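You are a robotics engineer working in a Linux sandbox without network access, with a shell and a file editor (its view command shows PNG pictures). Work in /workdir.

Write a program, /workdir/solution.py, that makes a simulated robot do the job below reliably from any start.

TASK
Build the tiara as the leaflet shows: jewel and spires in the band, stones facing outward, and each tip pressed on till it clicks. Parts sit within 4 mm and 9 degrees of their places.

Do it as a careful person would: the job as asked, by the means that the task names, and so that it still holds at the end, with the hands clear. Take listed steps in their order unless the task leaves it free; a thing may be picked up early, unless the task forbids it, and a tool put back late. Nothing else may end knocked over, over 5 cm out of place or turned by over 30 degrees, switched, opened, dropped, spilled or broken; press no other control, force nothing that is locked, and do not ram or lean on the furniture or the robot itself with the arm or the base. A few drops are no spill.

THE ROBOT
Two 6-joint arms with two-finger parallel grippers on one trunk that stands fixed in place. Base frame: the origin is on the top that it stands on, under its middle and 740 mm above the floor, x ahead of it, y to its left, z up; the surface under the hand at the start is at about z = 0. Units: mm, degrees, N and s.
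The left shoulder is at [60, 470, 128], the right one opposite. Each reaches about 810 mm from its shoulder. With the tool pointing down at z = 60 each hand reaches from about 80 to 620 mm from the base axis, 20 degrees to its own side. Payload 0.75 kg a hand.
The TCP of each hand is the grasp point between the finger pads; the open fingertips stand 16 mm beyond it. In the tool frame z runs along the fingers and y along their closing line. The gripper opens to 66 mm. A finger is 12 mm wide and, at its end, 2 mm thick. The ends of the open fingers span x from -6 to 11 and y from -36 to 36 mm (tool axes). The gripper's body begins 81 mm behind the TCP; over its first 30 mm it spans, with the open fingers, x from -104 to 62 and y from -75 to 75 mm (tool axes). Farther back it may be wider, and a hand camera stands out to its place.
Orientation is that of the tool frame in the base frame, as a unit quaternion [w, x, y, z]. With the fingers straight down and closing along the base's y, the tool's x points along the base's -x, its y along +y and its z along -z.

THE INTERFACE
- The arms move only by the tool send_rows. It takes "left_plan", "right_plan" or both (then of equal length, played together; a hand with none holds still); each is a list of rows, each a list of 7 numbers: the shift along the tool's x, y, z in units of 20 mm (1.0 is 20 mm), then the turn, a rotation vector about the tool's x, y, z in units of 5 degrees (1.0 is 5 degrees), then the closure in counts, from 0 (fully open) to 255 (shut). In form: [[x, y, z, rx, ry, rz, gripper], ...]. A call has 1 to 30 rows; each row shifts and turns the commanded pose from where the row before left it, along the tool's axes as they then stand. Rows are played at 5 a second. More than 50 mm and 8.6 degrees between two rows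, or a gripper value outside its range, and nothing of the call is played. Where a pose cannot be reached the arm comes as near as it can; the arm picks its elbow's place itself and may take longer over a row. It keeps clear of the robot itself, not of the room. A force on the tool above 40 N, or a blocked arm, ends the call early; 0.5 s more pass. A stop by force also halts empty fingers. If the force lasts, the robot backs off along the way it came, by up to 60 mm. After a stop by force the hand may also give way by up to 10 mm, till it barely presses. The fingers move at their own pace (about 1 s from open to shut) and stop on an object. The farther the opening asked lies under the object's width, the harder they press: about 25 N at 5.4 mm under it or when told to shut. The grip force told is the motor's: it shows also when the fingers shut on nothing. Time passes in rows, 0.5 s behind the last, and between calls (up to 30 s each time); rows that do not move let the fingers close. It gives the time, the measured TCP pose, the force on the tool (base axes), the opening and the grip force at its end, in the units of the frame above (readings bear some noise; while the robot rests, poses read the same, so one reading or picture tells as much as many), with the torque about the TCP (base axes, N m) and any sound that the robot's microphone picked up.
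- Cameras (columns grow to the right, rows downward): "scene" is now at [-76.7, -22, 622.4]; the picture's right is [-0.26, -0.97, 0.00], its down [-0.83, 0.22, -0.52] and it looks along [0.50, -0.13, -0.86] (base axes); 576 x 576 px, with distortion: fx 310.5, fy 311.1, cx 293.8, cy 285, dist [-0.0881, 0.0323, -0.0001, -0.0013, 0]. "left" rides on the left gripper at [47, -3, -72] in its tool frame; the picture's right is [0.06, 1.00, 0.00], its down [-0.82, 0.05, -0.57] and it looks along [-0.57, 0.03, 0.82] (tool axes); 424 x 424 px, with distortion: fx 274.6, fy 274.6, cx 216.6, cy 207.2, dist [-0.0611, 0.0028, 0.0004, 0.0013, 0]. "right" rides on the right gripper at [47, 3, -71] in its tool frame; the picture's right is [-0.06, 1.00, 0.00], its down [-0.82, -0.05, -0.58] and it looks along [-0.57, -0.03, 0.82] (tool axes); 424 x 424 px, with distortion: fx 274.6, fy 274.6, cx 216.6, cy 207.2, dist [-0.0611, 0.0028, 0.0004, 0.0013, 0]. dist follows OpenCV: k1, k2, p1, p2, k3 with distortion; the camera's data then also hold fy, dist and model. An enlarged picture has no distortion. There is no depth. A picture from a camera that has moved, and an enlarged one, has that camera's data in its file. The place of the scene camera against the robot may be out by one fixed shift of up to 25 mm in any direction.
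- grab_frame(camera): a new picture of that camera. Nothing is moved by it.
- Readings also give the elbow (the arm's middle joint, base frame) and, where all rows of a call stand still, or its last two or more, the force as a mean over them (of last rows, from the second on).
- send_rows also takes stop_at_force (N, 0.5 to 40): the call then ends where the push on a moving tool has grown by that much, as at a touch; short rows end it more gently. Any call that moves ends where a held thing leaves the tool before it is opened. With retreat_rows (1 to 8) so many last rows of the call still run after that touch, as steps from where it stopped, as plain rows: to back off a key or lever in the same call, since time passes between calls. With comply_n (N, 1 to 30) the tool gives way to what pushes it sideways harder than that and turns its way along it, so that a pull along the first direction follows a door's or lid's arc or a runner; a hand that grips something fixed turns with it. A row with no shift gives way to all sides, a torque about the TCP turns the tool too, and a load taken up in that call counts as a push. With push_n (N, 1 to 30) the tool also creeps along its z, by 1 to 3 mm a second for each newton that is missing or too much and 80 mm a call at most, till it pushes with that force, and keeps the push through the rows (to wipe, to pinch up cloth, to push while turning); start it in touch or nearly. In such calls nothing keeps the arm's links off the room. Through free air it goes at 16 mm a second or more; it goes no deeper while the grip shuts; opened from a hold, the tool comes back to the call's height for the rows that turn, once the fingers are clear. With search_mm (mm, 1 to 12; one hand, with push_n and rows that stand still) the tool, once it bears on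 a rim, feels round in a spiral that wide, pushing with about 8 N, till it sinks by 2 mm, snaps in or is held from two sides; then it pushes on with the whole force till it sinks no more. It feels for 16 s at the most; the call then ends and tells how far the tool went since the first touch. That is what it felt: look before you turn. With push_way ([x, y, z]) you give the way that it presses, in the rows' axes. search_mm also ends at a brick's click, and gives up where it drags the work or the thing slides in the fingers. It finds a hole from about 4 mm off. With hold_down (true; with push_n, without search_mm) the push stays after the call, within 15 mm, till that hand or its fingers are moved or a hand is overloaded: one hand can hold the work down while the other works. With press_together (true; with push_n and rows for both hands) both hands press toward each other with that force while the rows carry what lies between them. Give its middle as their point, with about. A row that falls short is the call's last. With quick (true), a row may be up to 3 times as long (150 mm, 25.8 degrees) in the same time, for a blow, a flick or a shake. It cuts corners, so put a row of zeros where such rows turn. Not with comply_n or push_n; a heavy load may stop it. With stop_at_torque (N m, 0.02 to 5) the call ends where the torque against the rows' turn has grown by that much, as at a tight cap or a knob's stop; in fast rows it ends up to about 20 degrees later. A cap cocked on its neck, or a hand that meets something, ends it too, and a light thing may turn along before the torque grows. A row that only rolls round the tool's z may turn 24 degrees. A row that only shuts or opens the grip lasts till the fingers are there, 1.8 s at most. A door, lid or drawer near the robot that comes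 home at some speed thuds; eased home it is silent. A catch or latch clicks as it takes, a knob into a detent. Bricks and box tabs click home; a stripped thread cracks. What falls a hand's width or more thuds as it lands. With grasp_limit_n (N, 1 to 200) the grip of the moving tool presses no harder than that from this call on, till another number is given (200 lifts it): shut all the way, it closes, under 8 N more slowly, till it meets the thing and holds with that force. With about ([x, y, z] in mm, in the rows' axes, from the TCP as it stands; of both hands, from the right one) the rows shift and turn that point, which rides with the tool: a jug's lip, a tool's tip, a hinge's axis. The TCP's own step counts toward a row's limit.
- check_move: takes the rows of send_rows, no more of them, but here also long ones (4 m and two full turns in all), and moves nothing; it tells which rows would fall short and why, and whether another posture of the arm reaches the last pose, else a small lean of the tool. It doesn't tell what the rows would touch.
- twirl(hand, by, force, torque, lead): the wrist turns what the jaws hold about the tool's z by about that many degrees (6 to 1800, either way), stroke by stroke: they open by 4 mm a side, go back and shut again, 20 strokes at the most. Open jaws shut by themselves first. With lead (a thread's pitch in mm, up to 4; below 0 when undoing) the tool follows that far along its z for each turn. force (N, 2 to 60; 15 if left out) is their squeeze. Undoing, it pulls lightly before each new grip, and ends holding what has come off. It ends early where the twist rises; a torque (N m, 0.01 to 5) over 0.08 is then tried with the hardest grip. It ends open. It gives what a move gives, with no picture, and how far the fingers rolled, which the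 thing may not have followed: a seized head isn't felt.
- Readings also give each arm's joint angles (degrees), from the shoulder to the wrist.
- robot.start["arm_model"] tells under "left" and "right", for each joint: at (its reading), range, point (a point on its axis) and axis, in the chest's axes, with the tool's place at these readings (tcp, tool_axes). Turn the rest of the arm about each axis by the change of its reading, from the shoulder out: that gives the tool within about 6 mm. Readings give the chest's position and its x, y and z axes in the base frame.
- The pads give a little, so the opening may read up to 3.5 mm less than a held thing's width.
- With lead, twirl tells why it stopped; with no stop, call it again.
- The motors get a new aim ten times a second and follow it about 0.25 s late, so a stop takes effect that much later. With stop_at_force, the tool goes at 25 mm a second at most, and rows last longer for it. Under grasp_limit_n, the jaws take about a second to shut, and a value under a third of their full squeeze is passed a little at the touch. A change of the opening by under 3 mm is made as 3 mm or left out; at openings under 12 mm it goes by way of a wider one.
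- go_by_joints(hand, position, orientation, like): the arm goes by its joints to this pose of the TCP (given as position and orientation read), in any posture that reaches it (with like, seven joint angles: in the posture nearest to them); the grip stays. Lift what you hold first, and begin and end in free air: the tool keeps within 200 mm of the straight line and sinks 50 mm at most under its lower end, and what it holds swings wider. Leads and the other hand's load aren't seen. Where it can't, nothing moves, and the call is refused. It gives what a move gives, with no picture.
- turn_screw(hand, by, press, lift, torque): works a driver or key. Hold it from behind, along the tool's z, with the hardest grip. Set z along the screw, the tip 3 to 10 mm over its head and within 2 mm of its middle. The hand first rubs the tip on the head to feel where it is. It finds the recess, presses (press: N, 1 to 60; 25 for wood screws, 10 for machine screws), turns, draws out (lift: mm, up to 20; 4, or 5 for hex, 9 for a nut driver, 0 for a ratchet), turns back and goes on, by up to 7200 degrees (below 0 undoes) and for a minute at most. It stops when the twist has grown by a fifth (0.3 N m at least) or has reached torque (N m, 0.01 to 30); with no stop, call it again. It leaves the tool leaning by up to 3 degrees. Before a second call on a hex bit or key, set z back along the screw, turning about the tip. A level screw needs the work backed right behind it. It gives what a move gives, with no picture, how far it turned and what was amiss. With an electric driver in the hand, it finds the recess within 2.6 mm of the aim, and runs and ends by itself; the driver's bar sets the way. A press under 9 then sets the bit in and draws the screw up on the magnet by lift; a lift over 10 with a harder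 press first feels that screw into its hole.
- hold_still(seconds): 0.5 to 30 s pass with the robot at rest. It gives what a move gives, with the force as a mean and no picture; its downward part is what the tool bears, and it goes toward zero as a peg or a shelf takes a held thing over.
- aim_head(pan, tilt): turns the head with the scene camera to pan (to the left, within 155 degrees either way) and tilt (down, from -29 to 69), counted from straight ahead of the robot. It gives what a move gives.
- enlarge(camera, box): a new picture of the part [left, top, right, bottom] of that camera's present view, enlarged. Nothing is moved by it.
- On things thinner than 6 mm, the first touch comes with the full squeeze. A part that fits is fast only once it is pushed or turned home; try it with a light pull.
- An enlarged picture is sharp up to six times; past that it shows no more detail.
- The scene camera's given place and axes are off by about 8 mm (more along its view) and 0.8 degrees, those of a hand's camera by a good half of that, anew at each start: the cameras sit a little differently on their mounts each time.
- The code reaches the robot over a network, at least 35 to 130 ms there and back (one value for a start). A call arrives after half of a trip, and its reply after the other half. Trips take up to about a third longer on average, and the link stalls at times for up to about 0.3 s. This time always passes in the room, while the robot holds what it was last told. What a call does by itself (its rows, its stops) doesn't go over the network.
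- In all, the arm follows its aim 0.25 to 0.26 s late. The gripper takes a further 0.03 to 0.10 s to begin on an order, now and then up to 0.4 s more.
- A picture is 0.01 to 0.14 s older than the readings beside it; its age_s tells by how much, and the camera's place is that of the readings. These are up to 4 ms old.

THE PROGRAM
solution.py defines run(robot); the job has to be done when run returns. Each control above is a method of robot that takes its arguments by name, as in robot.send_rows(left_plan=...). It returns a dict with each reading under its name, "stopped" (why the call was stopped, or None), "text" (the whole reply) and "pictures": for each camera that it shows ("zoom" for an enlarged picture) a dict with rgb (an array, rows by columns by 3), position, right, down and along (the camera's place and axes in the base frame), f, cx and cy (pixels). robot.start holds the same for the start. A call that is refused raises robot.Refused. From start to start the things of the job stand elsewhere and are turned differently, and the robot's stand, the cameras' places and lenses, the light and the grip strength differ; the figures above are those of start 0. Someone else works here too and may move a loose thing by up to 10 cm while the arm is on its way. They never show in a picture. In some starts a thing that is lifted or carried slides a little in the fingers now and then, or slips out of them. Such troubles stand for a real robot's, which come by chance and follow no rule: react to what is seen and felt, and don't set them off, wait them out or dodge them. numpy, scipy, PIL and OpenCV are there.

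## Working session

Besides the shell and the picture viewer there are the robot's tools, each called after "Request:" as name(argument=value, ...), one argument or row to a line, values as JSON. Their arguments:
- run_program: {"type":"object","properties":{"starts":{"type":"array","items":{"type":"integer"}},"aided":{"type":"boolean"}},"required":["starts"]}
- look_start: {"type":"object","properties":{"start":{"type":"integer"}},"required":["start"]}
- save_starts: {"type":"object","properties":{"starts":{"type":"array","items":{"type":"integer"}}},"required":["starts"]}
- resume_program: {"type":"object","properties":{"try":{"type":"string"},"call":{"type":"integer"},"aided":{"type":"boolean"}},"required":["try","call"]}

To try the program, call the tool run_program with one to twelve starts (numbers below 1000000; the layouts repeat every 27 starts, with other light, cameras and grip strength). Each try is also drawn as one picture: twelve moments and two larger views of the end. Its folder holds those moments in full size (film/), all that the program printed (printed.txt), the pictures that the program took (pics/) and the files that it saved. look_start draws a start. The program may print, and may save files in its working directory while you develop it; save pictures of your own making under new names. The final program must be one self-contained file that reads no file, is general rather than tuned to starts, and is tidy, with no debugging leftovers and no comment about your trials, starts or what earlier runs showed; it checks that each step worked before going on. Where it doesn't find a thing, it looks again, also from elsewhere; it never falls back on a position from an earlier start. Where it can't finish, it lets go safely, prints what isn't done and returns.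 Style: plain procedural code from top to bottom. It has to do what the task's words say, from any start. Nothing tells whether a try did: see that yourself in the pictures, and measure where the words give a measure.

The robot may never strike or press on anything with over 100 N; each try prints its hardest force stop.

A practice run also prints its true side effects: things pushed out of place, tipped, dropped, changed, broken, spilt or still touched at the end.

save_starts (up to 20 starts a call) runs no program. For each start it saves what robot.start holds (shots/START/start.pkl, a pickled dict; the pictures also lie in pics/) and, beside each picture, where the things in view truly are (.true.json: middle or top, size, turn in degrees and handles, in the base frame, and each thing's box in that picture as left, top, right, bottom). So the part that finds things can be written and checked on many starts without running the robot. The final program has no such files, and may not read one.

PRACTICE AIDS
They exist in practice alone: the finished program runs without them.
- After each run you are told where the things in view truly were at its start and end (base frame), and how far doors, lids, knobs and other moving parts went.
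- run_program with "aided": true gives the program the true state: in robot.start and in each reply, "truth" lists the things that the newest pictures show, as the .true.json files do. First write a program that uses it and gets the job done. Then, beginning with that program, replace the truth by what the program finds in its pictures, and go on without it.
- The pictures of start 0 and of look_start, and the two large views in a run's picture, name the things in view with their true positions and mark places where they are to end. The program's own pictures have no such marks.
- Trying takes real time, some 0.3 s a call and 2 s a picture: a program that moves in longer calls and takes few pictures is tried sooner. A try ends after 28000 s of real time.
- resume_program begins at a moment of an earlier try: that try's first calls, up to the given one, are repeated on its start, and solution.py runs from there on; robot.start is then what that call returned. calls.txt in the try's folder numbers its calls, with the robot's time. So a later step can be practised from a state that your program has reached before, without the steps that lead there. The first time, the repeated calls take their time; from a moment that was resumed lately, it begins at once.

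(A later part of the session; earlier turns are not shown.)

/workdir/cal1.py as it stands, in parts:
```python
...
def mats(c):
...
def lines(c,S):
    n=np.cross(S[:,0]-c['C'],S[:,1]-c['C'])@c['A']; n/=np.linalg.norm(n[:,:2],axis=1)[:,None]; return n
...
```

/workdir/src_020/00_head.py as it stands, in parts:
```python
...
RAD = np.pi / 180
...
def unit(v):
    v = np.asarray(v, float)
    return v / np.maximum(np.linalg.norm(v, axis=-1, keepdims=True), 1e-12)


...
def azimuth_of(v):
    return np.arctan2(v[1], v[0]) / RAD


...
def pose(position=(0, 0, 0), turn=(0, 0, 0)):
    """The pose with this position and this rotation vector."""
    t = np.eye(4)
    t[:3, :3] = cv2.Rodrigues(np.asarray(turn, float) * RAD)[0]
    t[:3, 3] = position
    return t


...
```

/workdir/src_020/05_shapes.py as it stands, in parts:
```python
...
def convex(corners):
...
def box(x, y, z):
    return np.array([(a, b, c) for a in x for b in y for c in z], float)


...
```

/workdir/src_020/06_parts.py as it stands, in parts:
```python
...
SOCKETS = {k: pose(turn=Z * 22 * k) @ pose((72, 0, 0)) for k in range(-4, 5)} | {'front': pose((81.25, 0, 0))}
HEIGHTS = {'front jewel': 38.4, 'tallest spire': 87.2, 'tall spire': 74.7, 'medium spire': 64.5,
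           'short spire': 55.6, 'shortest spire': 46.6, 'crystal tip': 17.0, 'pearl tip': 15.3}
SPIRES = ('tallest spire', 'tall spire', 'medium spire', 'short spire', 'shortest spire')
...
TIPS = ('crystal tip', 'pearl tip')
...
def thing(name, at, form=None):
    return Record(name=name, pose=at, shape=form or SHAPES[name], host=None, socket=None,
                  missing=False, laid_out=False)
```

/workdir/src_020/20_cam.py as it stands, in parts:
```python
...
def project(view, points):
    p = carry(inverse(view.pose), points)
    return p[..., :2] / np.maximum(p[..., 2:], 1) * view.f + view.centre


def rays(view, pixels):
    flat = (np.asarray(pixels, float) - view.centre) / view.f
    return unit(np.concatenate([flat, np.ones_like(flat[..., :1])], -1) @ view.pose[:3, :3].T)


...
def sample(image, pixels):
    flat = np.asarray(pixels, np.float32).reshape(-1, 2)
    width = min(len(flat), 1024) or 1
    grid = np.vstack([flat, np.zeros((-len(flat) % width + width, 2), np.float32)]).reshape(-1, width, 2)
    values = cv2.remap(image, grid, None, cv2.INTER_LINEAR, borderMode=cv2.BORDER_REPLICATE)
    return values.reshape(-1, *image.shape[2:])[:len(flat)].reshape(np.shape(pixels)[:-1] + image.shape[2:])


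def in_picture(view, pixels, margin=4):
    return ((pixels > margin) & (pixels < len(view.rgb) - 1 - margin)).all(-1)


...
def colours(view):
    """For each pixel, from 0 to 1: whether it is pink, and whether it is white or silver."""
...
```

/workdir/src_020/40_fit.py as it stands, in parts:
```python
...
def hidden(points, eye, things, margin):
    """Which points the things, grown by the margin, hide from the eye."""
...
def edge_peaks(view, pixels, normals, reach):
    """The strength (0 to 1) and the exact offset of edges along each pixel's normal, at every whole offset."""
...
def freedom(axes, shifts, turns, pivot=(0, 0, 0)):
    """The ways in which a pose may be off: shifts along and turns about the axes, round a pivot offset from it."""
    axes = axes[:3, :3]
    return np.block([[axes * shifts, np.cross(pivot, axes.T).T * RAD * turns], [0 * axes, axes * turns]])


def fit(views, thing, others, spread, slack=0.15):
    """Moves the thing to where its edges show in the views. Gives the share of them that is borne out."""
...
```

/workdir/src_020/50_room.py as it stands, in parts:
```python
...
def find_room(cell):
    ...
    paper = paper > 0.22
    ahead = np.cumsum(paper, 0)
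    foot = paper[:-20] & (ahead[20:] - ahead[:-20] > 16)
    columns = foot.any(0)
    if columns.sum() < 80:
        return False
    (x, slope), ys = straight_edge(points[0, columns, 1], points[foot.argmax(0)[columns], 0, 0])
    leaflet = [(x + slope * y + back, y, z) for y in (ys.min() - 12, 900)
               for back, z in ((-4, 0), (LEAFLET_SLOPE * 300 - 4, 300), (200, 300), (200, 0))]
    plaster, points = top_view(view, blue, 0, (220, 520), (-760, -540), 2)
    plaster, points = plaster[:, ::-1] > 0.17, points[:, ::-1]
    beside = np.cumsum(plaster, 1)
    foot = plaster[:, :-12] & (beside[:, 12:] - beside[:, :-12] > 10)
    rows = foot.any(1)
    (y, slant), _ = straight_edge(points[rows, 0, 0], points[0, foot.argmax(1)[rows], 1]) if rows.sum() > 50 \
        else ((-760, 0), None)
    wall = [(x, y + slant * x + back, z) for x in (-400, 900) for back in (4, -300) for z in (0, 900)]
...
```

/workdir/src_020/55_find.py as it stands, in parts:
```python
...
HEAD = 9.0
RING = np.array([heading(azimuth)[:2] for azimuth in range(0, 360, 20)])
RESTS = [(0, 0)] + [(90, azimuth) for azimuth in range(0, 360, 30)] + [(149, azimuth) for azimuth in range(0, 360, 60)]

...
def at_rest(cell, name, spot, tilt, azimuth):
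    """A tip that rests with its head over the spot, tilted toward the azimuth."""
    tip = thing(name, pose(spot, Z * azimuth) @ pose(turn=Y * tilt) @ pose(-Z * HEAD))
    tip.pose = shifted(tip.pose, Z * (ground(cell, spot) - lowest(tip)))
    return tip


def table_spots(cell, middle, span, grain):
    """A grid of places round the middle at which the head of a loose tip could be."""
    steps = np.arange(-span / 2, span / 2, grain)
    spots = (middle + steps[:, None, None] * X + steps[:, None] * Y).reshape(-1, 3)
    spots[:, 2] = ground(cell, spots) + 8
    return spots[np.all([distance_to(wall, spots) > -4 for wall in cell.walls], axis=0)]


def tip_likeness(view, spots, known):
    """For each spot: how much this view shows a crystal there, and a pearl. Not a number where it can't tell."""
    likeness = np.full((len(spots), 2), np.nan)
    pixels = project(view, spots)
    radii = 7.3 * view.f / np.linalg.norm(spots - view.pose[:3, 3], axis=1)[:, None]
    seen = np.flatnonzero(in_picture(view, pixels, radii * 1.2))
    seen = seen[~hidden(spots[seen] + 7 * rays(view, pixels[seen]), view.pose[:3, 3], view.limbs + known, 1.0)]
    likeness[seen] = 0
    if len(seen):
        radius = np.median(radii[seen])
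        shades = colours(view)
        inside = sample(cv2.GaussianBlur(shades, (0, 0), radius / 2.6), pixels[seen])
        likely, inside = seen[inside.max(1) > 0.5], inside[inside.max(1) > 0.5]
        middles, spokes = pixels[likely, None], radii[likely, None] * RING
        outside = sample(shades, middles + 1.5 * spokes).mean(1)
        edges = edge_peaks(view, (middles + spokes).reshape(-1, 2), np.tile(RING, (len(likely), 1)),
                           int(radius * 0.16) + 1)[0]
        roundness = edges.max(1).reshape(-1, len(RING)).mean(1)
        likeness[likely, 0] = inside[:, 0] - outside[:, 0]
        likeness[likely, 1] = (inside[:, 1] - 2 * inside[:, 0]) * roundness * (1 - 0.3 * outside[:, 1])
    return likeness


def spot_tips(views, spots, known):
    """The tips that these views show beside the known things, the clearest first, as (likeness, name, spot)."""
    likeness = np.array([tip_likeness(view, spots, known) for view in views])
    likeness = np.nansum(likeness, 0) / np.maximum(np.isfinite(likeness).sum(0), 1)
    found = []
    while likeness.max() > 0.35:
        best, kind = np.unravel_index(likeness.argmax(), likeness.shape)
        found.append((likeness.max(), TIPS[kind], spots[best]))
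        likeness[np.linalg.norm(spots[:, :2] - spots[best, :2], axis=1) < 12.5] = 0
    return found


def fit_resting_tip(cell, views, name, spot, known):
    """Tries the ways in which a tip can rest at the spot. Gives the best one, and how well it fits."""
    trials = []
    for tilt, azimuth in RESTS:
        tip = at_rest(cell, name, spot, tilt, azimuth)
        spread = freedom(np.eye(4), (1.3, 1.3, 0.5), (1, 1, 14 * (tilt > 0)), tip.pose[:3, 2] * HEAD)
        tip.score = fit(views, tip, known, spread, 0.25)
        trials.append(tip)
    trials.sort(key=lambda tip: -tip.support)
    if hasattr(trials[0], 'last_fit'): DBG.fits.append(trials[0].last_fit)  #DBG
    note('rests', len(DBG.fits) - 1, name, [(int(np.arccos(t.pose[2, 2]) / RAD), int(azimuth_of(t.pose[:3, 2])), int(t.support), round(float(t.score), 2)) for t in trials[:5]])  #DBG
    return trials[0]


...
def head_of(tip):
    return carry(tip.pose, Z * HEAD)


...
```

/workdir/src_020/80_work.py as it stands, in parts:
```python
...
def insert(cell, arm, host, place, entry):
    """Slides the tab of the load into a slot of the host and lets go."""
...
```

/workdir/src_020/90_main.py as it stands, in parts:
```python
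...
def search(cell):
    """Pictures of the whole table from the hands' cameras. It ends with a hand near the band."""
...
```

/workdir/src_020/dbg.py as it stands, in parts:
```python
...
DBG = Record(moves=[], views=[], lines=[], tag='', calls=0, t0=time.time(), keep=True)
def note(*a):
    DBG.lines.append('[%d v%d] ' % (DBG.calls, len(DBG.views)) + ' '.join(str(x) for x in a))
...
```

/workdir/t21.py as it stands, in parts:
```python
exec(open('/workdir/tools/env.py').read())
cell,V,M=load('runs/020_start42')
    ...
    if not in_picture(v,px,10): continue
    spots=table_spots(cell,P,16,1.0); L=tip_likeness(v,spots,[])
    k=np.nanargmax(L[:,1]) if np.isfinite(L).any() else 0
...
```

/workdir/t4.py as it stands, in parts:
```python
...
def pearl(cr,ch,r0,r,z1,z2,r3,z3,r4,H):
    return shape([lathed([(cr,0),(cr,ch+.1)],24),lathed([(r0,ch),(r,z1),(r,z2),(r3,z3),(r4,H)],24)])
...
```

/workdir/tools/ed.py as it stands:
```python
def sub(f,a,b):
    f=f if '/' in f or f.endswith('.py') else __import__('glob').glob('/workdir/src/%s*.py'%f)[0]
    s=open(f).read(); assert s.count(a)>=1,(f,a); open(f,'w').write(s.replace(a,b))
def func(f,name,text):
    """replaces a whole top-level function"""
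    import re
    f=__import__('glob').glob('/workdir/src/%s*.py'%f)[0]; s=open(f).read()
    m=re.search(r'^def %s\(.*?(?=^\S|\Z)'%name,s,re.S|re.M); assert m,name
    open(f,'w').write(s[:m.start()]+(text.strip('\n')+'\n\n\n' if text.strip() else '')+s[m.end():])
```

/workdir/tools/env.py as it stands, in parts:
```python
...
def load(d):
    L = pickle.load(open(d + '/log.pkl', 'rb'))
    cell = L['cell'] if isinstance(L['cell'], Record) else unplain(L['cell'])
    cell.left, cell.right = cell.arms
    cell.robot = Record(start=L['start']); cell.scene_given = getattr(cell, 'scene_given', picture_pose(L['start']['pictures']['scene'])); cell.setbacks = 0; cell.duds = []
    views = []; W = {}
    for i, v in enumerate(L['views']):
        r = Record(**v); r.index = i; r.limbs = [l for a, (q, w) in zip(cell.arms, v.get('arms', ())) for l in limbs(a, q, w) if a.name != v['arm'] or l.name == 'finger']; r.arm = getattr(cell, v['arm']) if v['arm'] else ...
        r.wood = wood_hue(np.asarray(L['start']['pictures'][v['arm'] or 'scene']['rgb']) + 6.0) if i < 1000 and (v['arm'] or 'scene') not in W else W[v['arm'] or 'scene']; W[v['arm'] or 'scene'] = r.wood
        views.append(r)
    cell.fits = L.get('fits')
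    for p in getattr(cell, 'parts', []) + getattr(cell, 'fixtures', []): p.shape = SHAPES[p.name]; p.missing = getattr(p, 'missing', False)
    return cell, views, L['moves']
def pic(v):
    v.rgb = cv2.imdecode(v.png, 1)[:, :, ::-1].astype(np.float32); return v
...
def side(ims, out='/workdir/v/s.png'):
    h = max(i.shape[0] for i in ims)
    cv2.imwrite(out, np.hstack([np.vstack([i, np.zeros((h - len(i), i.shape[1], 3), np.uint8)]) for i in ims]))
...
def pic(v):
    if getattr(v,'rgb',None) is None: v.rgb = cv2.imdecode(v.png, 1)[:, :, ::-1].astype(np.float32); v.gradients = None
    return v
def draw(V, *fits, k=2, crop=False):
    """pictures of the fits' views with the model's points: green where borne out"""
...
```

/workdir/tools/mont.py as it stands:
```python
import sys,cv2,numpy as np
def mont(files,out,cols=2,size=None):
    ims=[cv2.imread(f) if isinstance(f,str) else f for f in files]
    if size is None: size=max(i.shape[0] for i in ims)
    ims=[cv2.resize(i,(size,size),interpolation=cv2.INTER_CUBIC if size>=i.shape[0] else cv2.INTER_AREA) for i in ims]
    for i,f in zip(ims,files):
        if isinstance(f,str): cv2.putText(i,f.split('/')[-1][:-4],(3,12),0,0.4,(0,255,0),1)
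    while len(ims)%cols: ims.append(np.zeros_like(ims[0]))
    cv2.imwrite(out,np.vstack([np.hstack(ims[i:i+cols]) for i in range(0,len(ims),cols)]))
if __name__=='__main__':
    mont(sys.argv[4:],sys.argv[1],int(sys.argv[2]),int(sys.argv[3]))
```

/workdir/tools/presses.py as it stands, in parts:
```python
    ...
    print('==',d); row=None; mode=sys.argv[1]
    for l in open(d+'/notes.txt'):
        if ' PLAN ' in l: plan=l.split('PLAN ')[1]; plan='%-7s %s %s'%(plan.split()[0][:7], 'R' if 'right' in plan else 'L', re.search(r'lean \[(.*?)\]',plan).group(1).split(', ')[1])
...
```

View /workdir/v/s.png

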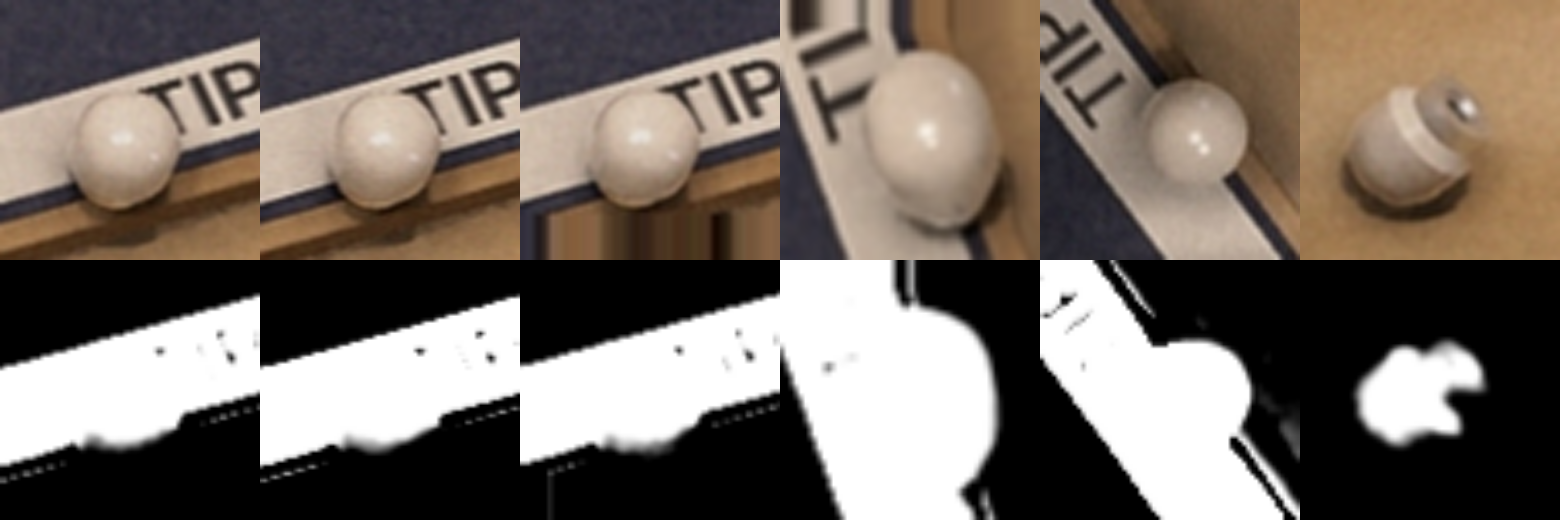

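```bash
cd /workdir && export OMP_NUM_THREADS=1; python - <<'E'
import sys; sys.path.insert(0,'tools')
from ed import *
sub('55',"RESTS = [(0, 0)] + [(90, azimuth)","RESTS = [(0, 0), (180, 0)] + [(90, azimuth)")
sub('55',"(1, 1, 14 * (tilt > 0))","(1, 1, 14 * (0 < tilt < 180))")
func('55','tip_likeness','''
def tip_likeness(view, spots, known):
    """For each spot: how much this view shows a crystal there, and a pearl. Not a number where it can't tell."""
    likeness = np.full((len(spots), 2), np.nan)
    pixels = project(view, spots)
    radii = 7.3 * view.f / np.linalg.norm(spots - view.pose[:3, 3], axis=1)[:, None]
    seen = np.flatnonzero(in_picture(view, pixels, radii * 1.2))
    seen = seen[~hidden(spots[seen] + 7 * rays(view, pixels[seen]), view.pose[:3, 3], view.limbs + known, 1.0)]
    likeness[seen] = 0
    if len(seen):
        radius = np.median(radii[seen])
        shades = colours(view)
        inside = sample(cv2.GaussianBlur(shades, (0, 0), radius / 2.6), pixels[seen])
        likely, inside = seen[inside.sum(1) > 0.5], inside[inside.sum(1) > 0.5]
        middles, spokes = pixels[likely, None], radii[likely, None] * RING
        rim, outside = (sample(shades, middles + share * spokes).mean(1) for share in (0.8, 1.5))
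        edges = edge_peaks(view, (middles + spokes).reshape(-1, 2), np.tile(RING, (len(likely), 1)),
                           int(radius * 0.16) + 1)[0]
        roundness = edges.max(1).reshape(-1, len(RING)).mean(1)
        pink = np.maximum(inside[:, 0], rim[:, 0] * (rim[:, 0] > 0.3) * inside.sum(1))
        likeness[likely, 0] = pink - outside[:, 0]
        likeness[likely, 1] = (inside[:, 1] - 2 * pink) * roundness * (1 - 0.3 * outside[:, 1])
    return likeness
''')
func('55','spot_tips','''
def spot_tips(views, spots, known, least=0.3):
    """The tips that these views show beside the known things, the clearest first, as (likeness, name, spot)."""
    by_view, found = np.array([tip_likeness(view, spots, known) for view in views]), []
    while True:
        likeness = np.nansum(by_view, 0) / np.maximum(np.isfinite(by_view).sum(0), 1)
        if likeness.max() < least:
            return found
        best, kind = np.unravel_index(likeness.argmax(), likeness.shape)
        found.append((likeness.max(), TIPS[kind], spots[best]))
        by_view[:, np.linalg.norm(spots[:, :2] - spots[best, :2], axis=1) < 12.5] = 0
        for view, shown in zip(views, by_view):
            sight = unit(spots[best] - view.pose[:3, 3])
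            shown[np.linalg.norm(np.cross(spots - spots[best], sight), axis=1) < 9] *= 0
''')
E
cat > t22.py <<'E'
exec(open('/workdir/tools/env.py').read())
crops=[]
for d in sys.argv[2:]:
    cell,V,M=load(d)
    if not hasattr(cell,'fixtures'): continue
    vs=[v for v in V if v.tag=='stock' and v.arm is None]
    if len(vs)<18: continue
    vs=[pic(v) for v in vs[3:18]]
    F=[f for f in cell.fits if f['name']=='band' and f['views'][0]<vs[-1].index+6]
    band=thing('band',max(F,key=lambda f:f['fitness'].mean())['pose'])
    cell.walls=[Record(**vars(w)) for w in cell.walls]
    known=[band]+cell.fixtures+[thing('tallest spire',h.pose) for h in cell.fixtures if h.name=='holder']
    found=spot_tips(vs,table_spots(cell,np.array([290,-190,0]),900,1.5),known,0.15)
    print(d[5:],'C',' '.join('%.2f'%l for l,n,s in found if n[0]=='c')[:45],'| P',' '.join('%.2f'%l for l,n,s in found if n[0]=='p')[:45],flush=True)
    row=[]
    for l,n,s in [f for f in found if f[1][0]=='c'][3:7]+[f for f in found if f[1][0]=='p'][1:8]:
        v=min(vs,key=lambda v:np.linalg.norm(project(v,s)-288)); r=7.3*v.f/np.linalg.norm(s-v.pose[:3,3])
        im=cv2.resize(cv2.getRectSubPix(v.rgb,(int(r*5),int(r*5)),tuple(project(v,s)))[...,::-1],(72,72)).astype(np.uint8); cv2.putText(im,'%s%.2f'%(n[0],l),(1,10),0,.38,(0,255,255),1); row.append(im)
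    crops.append(np.hstack(row+[0*row[0]]*(11-len(row))))
cv2.imwrite('v/%s.png'%sys.argv[1],np.vstack(crops))
E
(python t22.py a runs/019_start{31,32,36,38,41} runs/017_start{0,13,17} > o1.txt 2>&1 & python t22.py b runs/020_start* runs/018_start13 > o2.txt 2>&1; wait); cat o1.txt o2.txt; python -c "
exec(open('/workdir/tools/env.py').read()); side([cv2.imread('v/a.png'),cv2.imread('v/b.png')])"
```

```text
019_start31 C 0.93 0.87 0.84 0.83 0.82 0.74 0.58 0.56 0.45  | P 0.87 0.70 0.56 0.50 0.39 0.36 0.33 0.33 0.33 
019_start32 C 0.96 0.96 0.95 0.91 0.85 0.48 0.40 0.37 0.32  | P 0.74 0.71 0.57 0.49 0.40 0.37 0.33 0.32 0.32 
019_start36 C 0.98 0.97 0.96 0.90 0.86 0.70 0.65 0.63 0.62  | P 0.78 0.77 0.63 0.55 0.34 0.34 0.32 0.32 0.32 
019_start38 C 0.96 0.93 0.92 0.88 0.85 0.70 0.54 0.51 0.30  | P 0.80 0.79 0.68 0.64 0.38 0.38 0.38 0.33 0.32 
019_start41 C 0.98 0.97 0.94 0.91 0.86 0.34 0.26 0.26 0.18 | P 0.83 0.71 0.63 0.58 0.41 0.39 0.32 0.32 0.32 
017_start0 C 0.99 0.96 0.95 0.93 0.91 0.23 0.17 0.16 | P 0.89 0.87 0.75 0.68 0.39 0.35 0.35 0.34 0.31 
017_start13 C 0.94 0.92 0.90 0.84 0.83 0.40 0.31 0.25 0.17 | P 0.91 0.79 0.68 0.61 0.37 0.35 0.34 0.32 0.31 
017_start17 C 0.94 0.92 0.86 0.83 0.81 0.23 0.21 0.20 | P 0.79 0.62 0.59 0.59 0.38 0.38 0.35 0.34 0.33 
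020_start33 C 0.93 0.91 0.84 0.79 0.75 0.44 0.43 0.34 0.33  | P 0.79 0.75 0.73 0.66 0.38 0.37 0.36 0.34 0.32 
020_start34 C 0.97 0.96 0.92 0.90 0.80 0.34 0.34 0.22 | P 0.75 0.73 0.54 0.52 0.36 0.33 0.30 0.30 0.29 
020_start39 C 0.97 0.95 0.93 0.89 0.87 0.36 0.33 0.28 0.24  | P 0.85 0.68 0.66 0.64 0.38 0.37 0.35 0.35 0.34 
020_start41 C 0.99 0.97 0.94 0.91 0.87 0.44 0.27 0.26 0.25  | P 0.82 0.67 0.66 0.56 0.43 0.38 0.35 0.33 0.32 
020_start42 C 0.93 0.91 0.91 0.89 0.85 0.43 0.42 0.41 0.39  | P 0.62 0.57 0.55 0.41 0.39 0.37 0.36 0.35 0.32 
020_start43 C 0.95 0.95 0.94 0.91 0.84 0.34 0.24 0.22 0.20  | P 0.76 0.60 0.59 0.55 0.38 0.37 0.36 0.32 0.31 
Traceback (most recent call last):
  File "/workdir/t22.py", line 4, in <module>
    cell,V,M=load(d)
             ~~~~^^^
  File "<string>", line 12, in load
FileNotFoundError: [Errno 2] No such file or directory: 'runs/018_start13/log.pkl'
```

View /workdir/v/s.png

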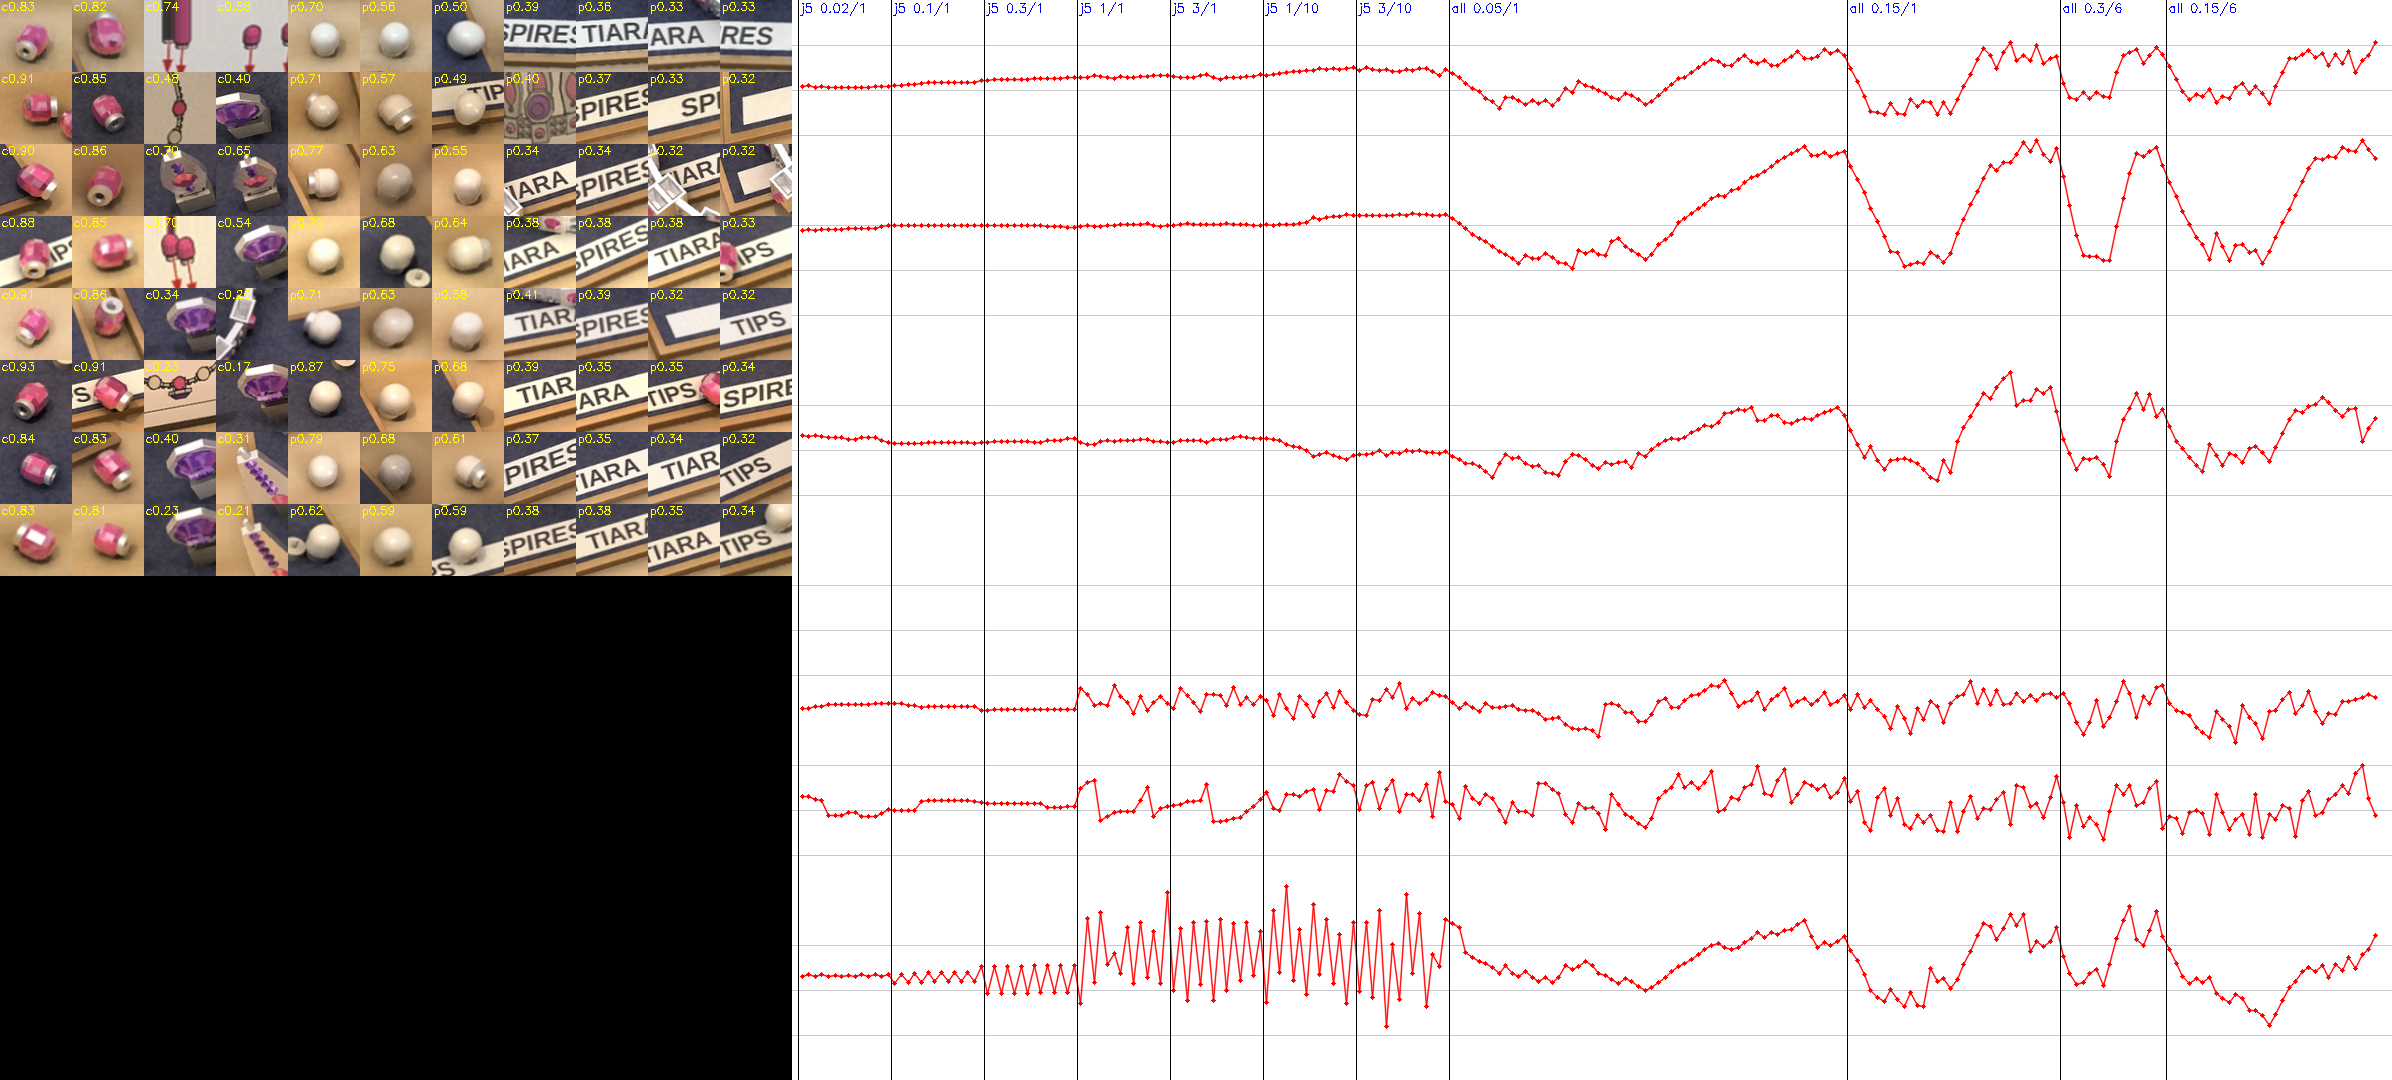

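```bash
cd /workdir && export OMP_NUM_THREADS=1; python - <<'E'
import sys; sys.path.insert(0,'tools')
from ed import *
sub('55',"""        likeness[likely, 0] = pink - outside[:, 0]
        likeness[likely, 1] = (inside[:, 1] - 2 * pink) * roundness * (1 - 0.3 * outside[:, 1])
""","""        light = sample(view.rgb[..., 1], middles + np.hstack([0.3 * spokes, 0.62 * spokes]))
        smoothness = (light > 0.62 * np.sort(light)[:, -10, None]).mean(1)
        likeness[likely, 0] = pink - outside[:, 0]
        likeness[likely, 1] = (inside[:, 1] - 2 * pink) * roundness * smoothness * (1 - 0.3 * outside[:, 1])
""")
sub('50',"(200, 300), (200, 0))]","(500, 300), (500, 0))]")
s=open('t22.py').read().replace("    cell.walls=[Record(**vars(w)) for w in cell.walls]\n","    cell.walls.append(convex(box((cell.mats[1][0,3]+260,1200),(-520,900),(0,300))))\n")
open('t22.py','w').write(s)
E
(python t22.py a runs/019_start{31,32,36,38,41} runs/017_start{0,13} > o1.txt 2>&1 & python t22.py b runs/020_start* runs/017_start17 > o2.txt 2>&1; wait); cat o1.txt o2.txt; python -c "
exec(open('/workdir/tools/env.py').read()); side([cv2.imread('v/a.png'),cv2.imread('v/b.png')])"
```

```text
019_start31 C 0.93 0.87 0.84 0.82 0.82 0.24 0.22 0.18 0.17  | P 0.87 0.69 0.56 0.50 0.33 0.32 0.30 0.29 0.28 
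019_start32 C 0.96 0.96 0.95 0.91 0.85 0.46 0.40 0.37 0.30  | P 0.74 0.71 0.57 0.49 0.32 0.31 0.30 0.30 0.30 
019_start36 C 0.98 0.97 0.95 0.90 0.85 0.70 0.65 0.63 0.62  | P 0.78 0.77 0.64 0.55 0.32 0.32 0.29 0.28 0.27 
019_start38 C 0.95 0.93 0.92 0.88 0.85 0.54 0.27 0.27 0.22  | P 0.80 0.79 0.68 0.64 0.31 0.31 0.30 0.29 0.28 
019_start41 C 0.98 0.97 0.94 0.91 0.86 0.34 0.26 0.26 0.20 | P 0.83 0.71 0.63 0.58 0.32 0.32 0.32 0.31 0.30 
017_start0 C 0.99 0.96 0.95 0.93 0.91 0.23 0.17 0.16 | P 0.88 0.82 0.75 0.68 0.31 0.30 0.30 0.30 0.28 
017_start13 C 0.94 0.92 0.90 0.84 0.83 0.40 0.31 0.25 0.20  | P 0.91 0.79 0.68 0.59 0.31 0.29 0.28 0.28 0.28 
020_start33 C 0.93 0.91 0.84 0.79 0.75 0.44 0.43 0.34 0.33  | P 0.79 0.75 0.73 0.66 0.32 0.32 0.31 0.30 0.29 
020_start34 C 0.97 0.96 0.92 0.90 0.80 0.34 0.34 0.22 | P 0.75 0.66 0.54 0.52 0.30 0.29 0.29 0.29 0.28 
020_start39 C 0.97 0.95 0.93 0.89 0.87 0.33 0.28 0.21 0.20 | P 0.85 0.68 0.66 0.64 0.30 0.28 0.28 0.28 0.28 
020_start41 C 0.99 0.97 0.94 0.91 0.86 0.44 0.27 0.26 0.25  | P 0.82 0.67 0.66 0.56 0.31 0.30 0.30 0.30 0.30 
020_start42 C 0.93 0.91 0.91 0.89 0.85 0.41 0.39 0.36 0.30  | P 0.62 0.57 0.55 0.40 0.32 0.31 0.30 0.29 0.28 
020_start43 C 0.95 0.95 0.94 0.91 0.84 0.34 0.24 0.22 0.20  | P 0.74 0.60 0.59 0.55 0.32 0.31 0.31 0.31 0.30 
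017_start17 C 0.94 0.92 0.85 0.83 0.81 0.23 0.21 0.20 | P 0.79 0.63 0.63 0.59 0.35 0.32 0.31 0.29 0.29 
```

View /workdir/v/s.png

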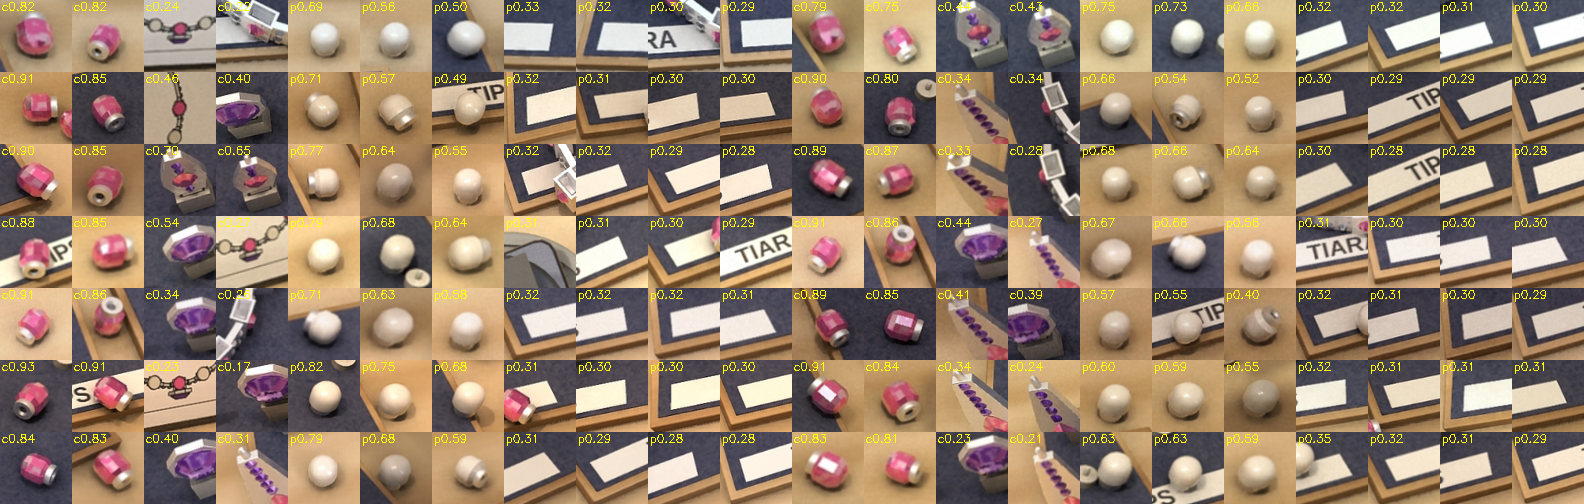

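```bash
cd /workdir && export OMP_NUM_THREADS=1; python - <<'E'
import sys; sys.path.insert(0,'tools')
from ed import *
func('55','fit_resting_tip','''
def fit_resting_tip(cell, views, name, spot, known):
    """Tries the ways in which a tip can rest at the spot, and leans the best ones further. Gives the very best."""
    trials = []
    for tilt, azimuth in RESTS:
        tip = at_rest(cell, name, spot, tilt, azimuth)
        spread = freedom(np.eye(4), (1.3, 1.3, 0.5), (1, 1, 14 * (0 < tilt < 180)), tip.pose[:3, 2] * HEAD)
        tip.score = fit(views, tip, known, spread, 0.25)
        trials.append(tip)
    for level in sorted(trials, key=lambda tip: -tip.support)[:3]:
        tip = thing(name, level.pose)
        tip.score = fit(views, tip, known, freedom(tip.pose, (1, 1, 1), (12, 12, 0), tip.pose[:3, 2] * HEAD), 0.25)
        tip.support = min(tip.support * 0.8, tip.support - 15)
        trials.append(tip)
    trials.sort(key=lambda tip: -tip.support)  #DBG
    if hasattr(trials[0], 'last_fit'): DBG.fits.append(trials[0].last_fit)  #DBG
    note('rests', len(DBG.fits) - 1, name, [(int(np.arccos(np.clip(t.pose[2, 2], -1, 1)) / RAD), int(azimuth_of(t.pose[:3, 2])), int(t.support), round(float(t.score), 2)) for t in trials[:5]])  #DBG
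    return max(trials, key=lambda tip: tip.support)
''')
E
cat > t23.py <<'E'
exec(open('/workdir/tools/env.py').read())
import re
ims=[]
for d in sys.argv[2:]:
    cell,V,M=load(d); L=open(d+'/notes.txt').read().split('\n'); print('==',d)
    for i,l in enumerate(L):
        if '] again' in l and 'rests' in L[i+1] and ('PLAN' in L[i-1]):
            n=int(re.match(r'\[\d+ v(\d+)',l).group(1)); name='crystal tip' if 'crystal' in l else 'pearl tip'
            spot=np.array([float(x) for x in re.search(r'tip \[(.*?)\]',l).group(1).split()])
            F=cell.fits[int(L[i+1].split('rests')[1].split()[0])]; vs=[pic(V[k]) for k in F['views']]
            tip=fit_resting_tip(cell,vs,name,spot,cell.fixtures)
            old=re.search(r'\[\((.*?)\)',L[i+1]).group(1)
            print(n,name[0],'old',old,'new',DBG.lines[-1].split('tip ')[1][:70],flush=True)
            k=[j for j,v in enumerate(vs) if v.arm and v.arm.name=='right']
            im=draw(V,DBG.fits[-1],k=1)[k[0] if k else 0]; c=project(vs[k[0] if k else 0],head_of(tip)); im=cv2.getRectSubPix(im,(130,130),tuple(c)); cv2.putText(im,str(n),(2,12),0,.45,(0,255,255),1); ims.append(im)
            for v in vs: v.rgb=None
ims+=[0*ims[0]]*(-len(ims)%12)
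cv2.imwrite('v/%s.png'%sys.argv[1],np.vstack([np.hstack(ims[i:i+12]) for i in range(0,len(ims),12)]))
E
(python t23.py a runs/020_start{41,42} > o1.txt 2>&1 & python t23.py b runs/020_start{33,34} > o2.txt 2>&1; wait); cat o1.txt o2.txt; python -c "
import cv2,numpy as np; cv2.imwrite('v/s.png',np.vstack([cv2.imread('v/a.png'),cv2.imread('v/b.png')]))"
```

```text
== runs/020_start41
81 c old 0, -7, 48, 0.38 new [(179, -173, 161, 0.51), (179, -169, 128, 0.51), (0, -19, 53, 0.38), (
84 c old 0, 98, 48, 0.39 new [(179, -117, 155, 0.53), (179, -110, 123, 0.53), (154, 95, 36, 0.36), 
312 c old 89, -111, 97, 0.42 new [(89, -111, 97, 0.43), (89, -111, 90, 0.41), (88, -111, 79, 0.43), (88
385 c old 92, 119, 97, 0.48 new [(92, 119, 114, 0.48), (93, 119, 98, 0.5), (93, 119, 98, 0.5), (91, 12
446 c old 0, -165, 65, 0.48 new [(179, -147, 141, 0.48), (179, -151, 114, 0.48), (0, -173, 36, 0.34), 
564 c old 0, -24, 31, 0.34 new [(179, -20, 144, 0.48), (179, -20, 113, 0.48), (0, -25, 3, 0.26), (5, 
670 c old 0, -66, 53, 0.4 new [(179, 101, 146, 0.49), (179, 98, 114, 0.48), (7, -33, 30, 0.35), (0, 
755 c old 0, -46, 30, 0.34 new [(179, -20, 136, 0.47), (179, -17, 111, 0.47), (15, -28, 11, 0.31), (0
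828 c old 0, -55, 28, 0.33 new [(179, -31, 138, 0.47), (179, -38, 111, 0.47), (14, -28, 8, 0.3), (0, 
== runs/020_start42
406 c old 89, -60, 119, 0.46 new [(89, -60, 117, 0.45), (88, -60, 96, 0.46), (88, -60, 95, 0.46), (89, 
418 c old 90, 11, 117, 0.55 new [(90, 11, 90, 0.43), (90, 11, 89, 0.42), (90, 11, 71, 0.42), (90, 11, 
433 c old 90, 52, 106, 0.52 new [(90, 53, 69, 0.4), (85, 53, 59, 0.42), (85, 53, 59, 0.42), (90, 52, 5
436 c old 89, -58, 169, 0.54 new [(89, -58, 169, 0.54), (89, -58, 169, 0.54), (88, -58, 135, 0.54), (88
469 c old 89, -140, 54, 0.46 new [(89, -140, 21, 0.3), (90, -140, 18, 0.29), (88, -140, 6, 0.3), (88, -
472 c old 89, -59, 160, 0.52 new [(89, -59, 159, 0.52), (89, -59, 159, 0.52), (88, -59, 129, 0.53), (88
484 c old 90, 2, 102, 0.53 new [(90, 2, 101, 0.53), (90, 2, 83, 0.53), (90, 2, 83, 0.53), (90, 2, 83,
487 c old 89, -59, 158, 0.52 new [(89, -59, 156, 0.52), (89, -59, 154, 0.52), (88, -59, 125, 0.52), (88
499 p old 0, 170, 145, 0.6 new [(0, 172, 145, 0.6), (0, 169, 116, 0.6), (90, 167, 52, 0.36), (90, 160
623 p old 0, 155, 135, 0.58 new [(0, 154, 136, 0.58), (0, 147, 109, 0.58), (90, 169, 51, 0.35), (90, 1
635 p old 0, 134, 137, 0.58 new [(0, 132, 138, 0.59), (0, 122, 111, 0.59), (95, 151, 50, 0.38), (90, 1
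== runs/020_start33
279 c old 1, 125, 63, 0.47 new [(1, 129, 34, 0.33), (2, 129, 22, 0.34), (179, 142, -37, 0.19), (90, -
291 c old 89, -103, 87, 0.43 new [(89, -103, 86, 0.42), (89, -102, 84, 0.42), (89, -102, 68, 0.42), (89
315 c old 91, -19, 52, 0.4 new [(91, -19, 41, 0.35), (91, -19, 39, 0.35), (92, -19, 26, 0.35), (92, -
318 c old 90, -19, 84, 0.48 new [(90, -19, 70, 0.42), (90, -19, 59, 0.42), (89, 77, 5, 0.27), (89, 67,
321 c old 90, 120, 88, 0.48 new [(90, 120, 66, 0.38), (90, 120, 65, 0.38), (90, 120, 53, 0.39), (90, 1
324 c old 90, -60, 53, 0.37 new [(90, -60, 17, 0.31), (89, -59, 16, 0.28), (90, -60, 9, 0.29), (89, -5
336 c old 90, 15, 79, 0.46 new [(90, 15, 79, 0.47), (90, 15, 78, 0.46), (91, 15, 66, 0.48), (91, 15, 
339 c old 90, 120, 84, 0.46 new [(90, 120, 60, 0.37), (90, 119, 60, 0.37), (91, 119, 47, 0.38), (91, 1
342 c old 89, -59, 65, 0.4 new [(89, -59, 41, 0.32), (89, -59, 29, 0.3), (89, -59, 26, 0.32), (89, -5
354 c old 90, 163, 76, 0.41 new [(90, 163, 76, 0.41), (89, 162, 71, 0.4), (89, 162, 60, 0.41), (88, 16
357 c old 90, -60, 118, 0.47 new [(90, -60, 118, 0.47), (89, -60, 115, 0.47), (89, -60, 93, 0.47), (89,
372 p old 0, -179, 105, 0.62 new [(0, -170, 104, 0.62), (0, -179, 82, 0.62), (77, 117, 6, 0.33), (179, 
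384 p old 0, 130, 187, 0.71 new [(0, 131, 187, 0.71), (1, 129, 151, 0.71), (90, 144, 87, 0.43), (83, 1
396 p old 0, 94, 65, 0.54 new [(0, 97, 65, 0.53), (5, -116, 54, 0.53), (90, 80, 10, 0.3), (179, 71, 
408 p old 0, 177, 115, 0.54 new [(0, 176, 114, 0.54), (2, 138, 93, 0.55), (79, 157, 36, 0.36), (89, 11
411 p old 0, 66, 113, 0.52 new [(0, 70, 113, 0.52), (0, 80, 92, 0.52), (78, 164, 31, 0.37), (89, 162,
414 p old 0, -119, 111, 0.59 new [(0, -119, 91, 0.47), (1, -108, 75, 0.48), (89, 123, 13, 0.28), (66, 1
== runs/020_start34
81 c old 88, 141, 39, 0.36 new [(88, 141, 39, 0.36), (86, 142, 38, 0.4), (89, 179, 1, 0.25), (89, 60,
291 c old 89, -31, 106, 0.54 new [(89, -31, 61, 0.36), (88, -31, 46, 0.36), (90, 148, -1, 0.25), (90, 5
303 c old 90, -60, 83, 0.47 new [(90, -59, 40, 0.32), (90, -60, 26, 0.32), (90, -59, 23, 0.32), (93, 1
318 c old 90, -80, 176, 0.55 new [(90, -80, 169, 0.52), (90, -80, 166, 0.51), (90, -80, 137, 0.52), (90
321 c old 90, -28, 116, 0.53 new [(90, -28, 81, 0.39), (90, -28, 66, 0.39), (10, 152, 8, 0.31), (0, 151
333 c old 90, 177, 82, 0.41 new [(90, 177, 80, 0.4), (90, 177, 63, 0.4), (90, 177, 62, 0.4), (17, -82,
336 c old 89, -29, 101, 0.47 new [(89, -29, 80, 0.39), (88, -29, 71, 0.4), (89, -29, 68, 0.4), (89, -28
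348 c old 89, 174, 65, 0.4 new [(89, 174, 67, 0.4), (86, 173, 56, 0.4), (86, 173, 54, 0.4), (89, 167,
351 c old 89, -29, 122, 0.54 new [(89, -29, 90, 0.41), (88, -29, 78, 0.42), (0, 108, 19, 0.3), (89, 150
363 p old 0, -30, 82, 0.54 new [(0, -32, 81, 0.54), (0, -52, 66, 0.55), (89, -176, 6, 0.27), (89, 90,
390 p old 0, 173, 154, 0.62 new [(0, 173, 155, 0.62), (0, 165, 121, 0.62), (90, 120, 68, 0.39), (85, 1
402 p old 0, -109, 120, 0.54 new [(0, -106, 120, 0.54), (0, -107, 95, 0.54), (90, 148, 18, 0.29), (90, 
414 p old 91, -57, 60, 0.41 new [(91, -56, 28, 0.3), (94, -56, 21, 0.32), (0, 135, -7, 0.23), (11, 110
```

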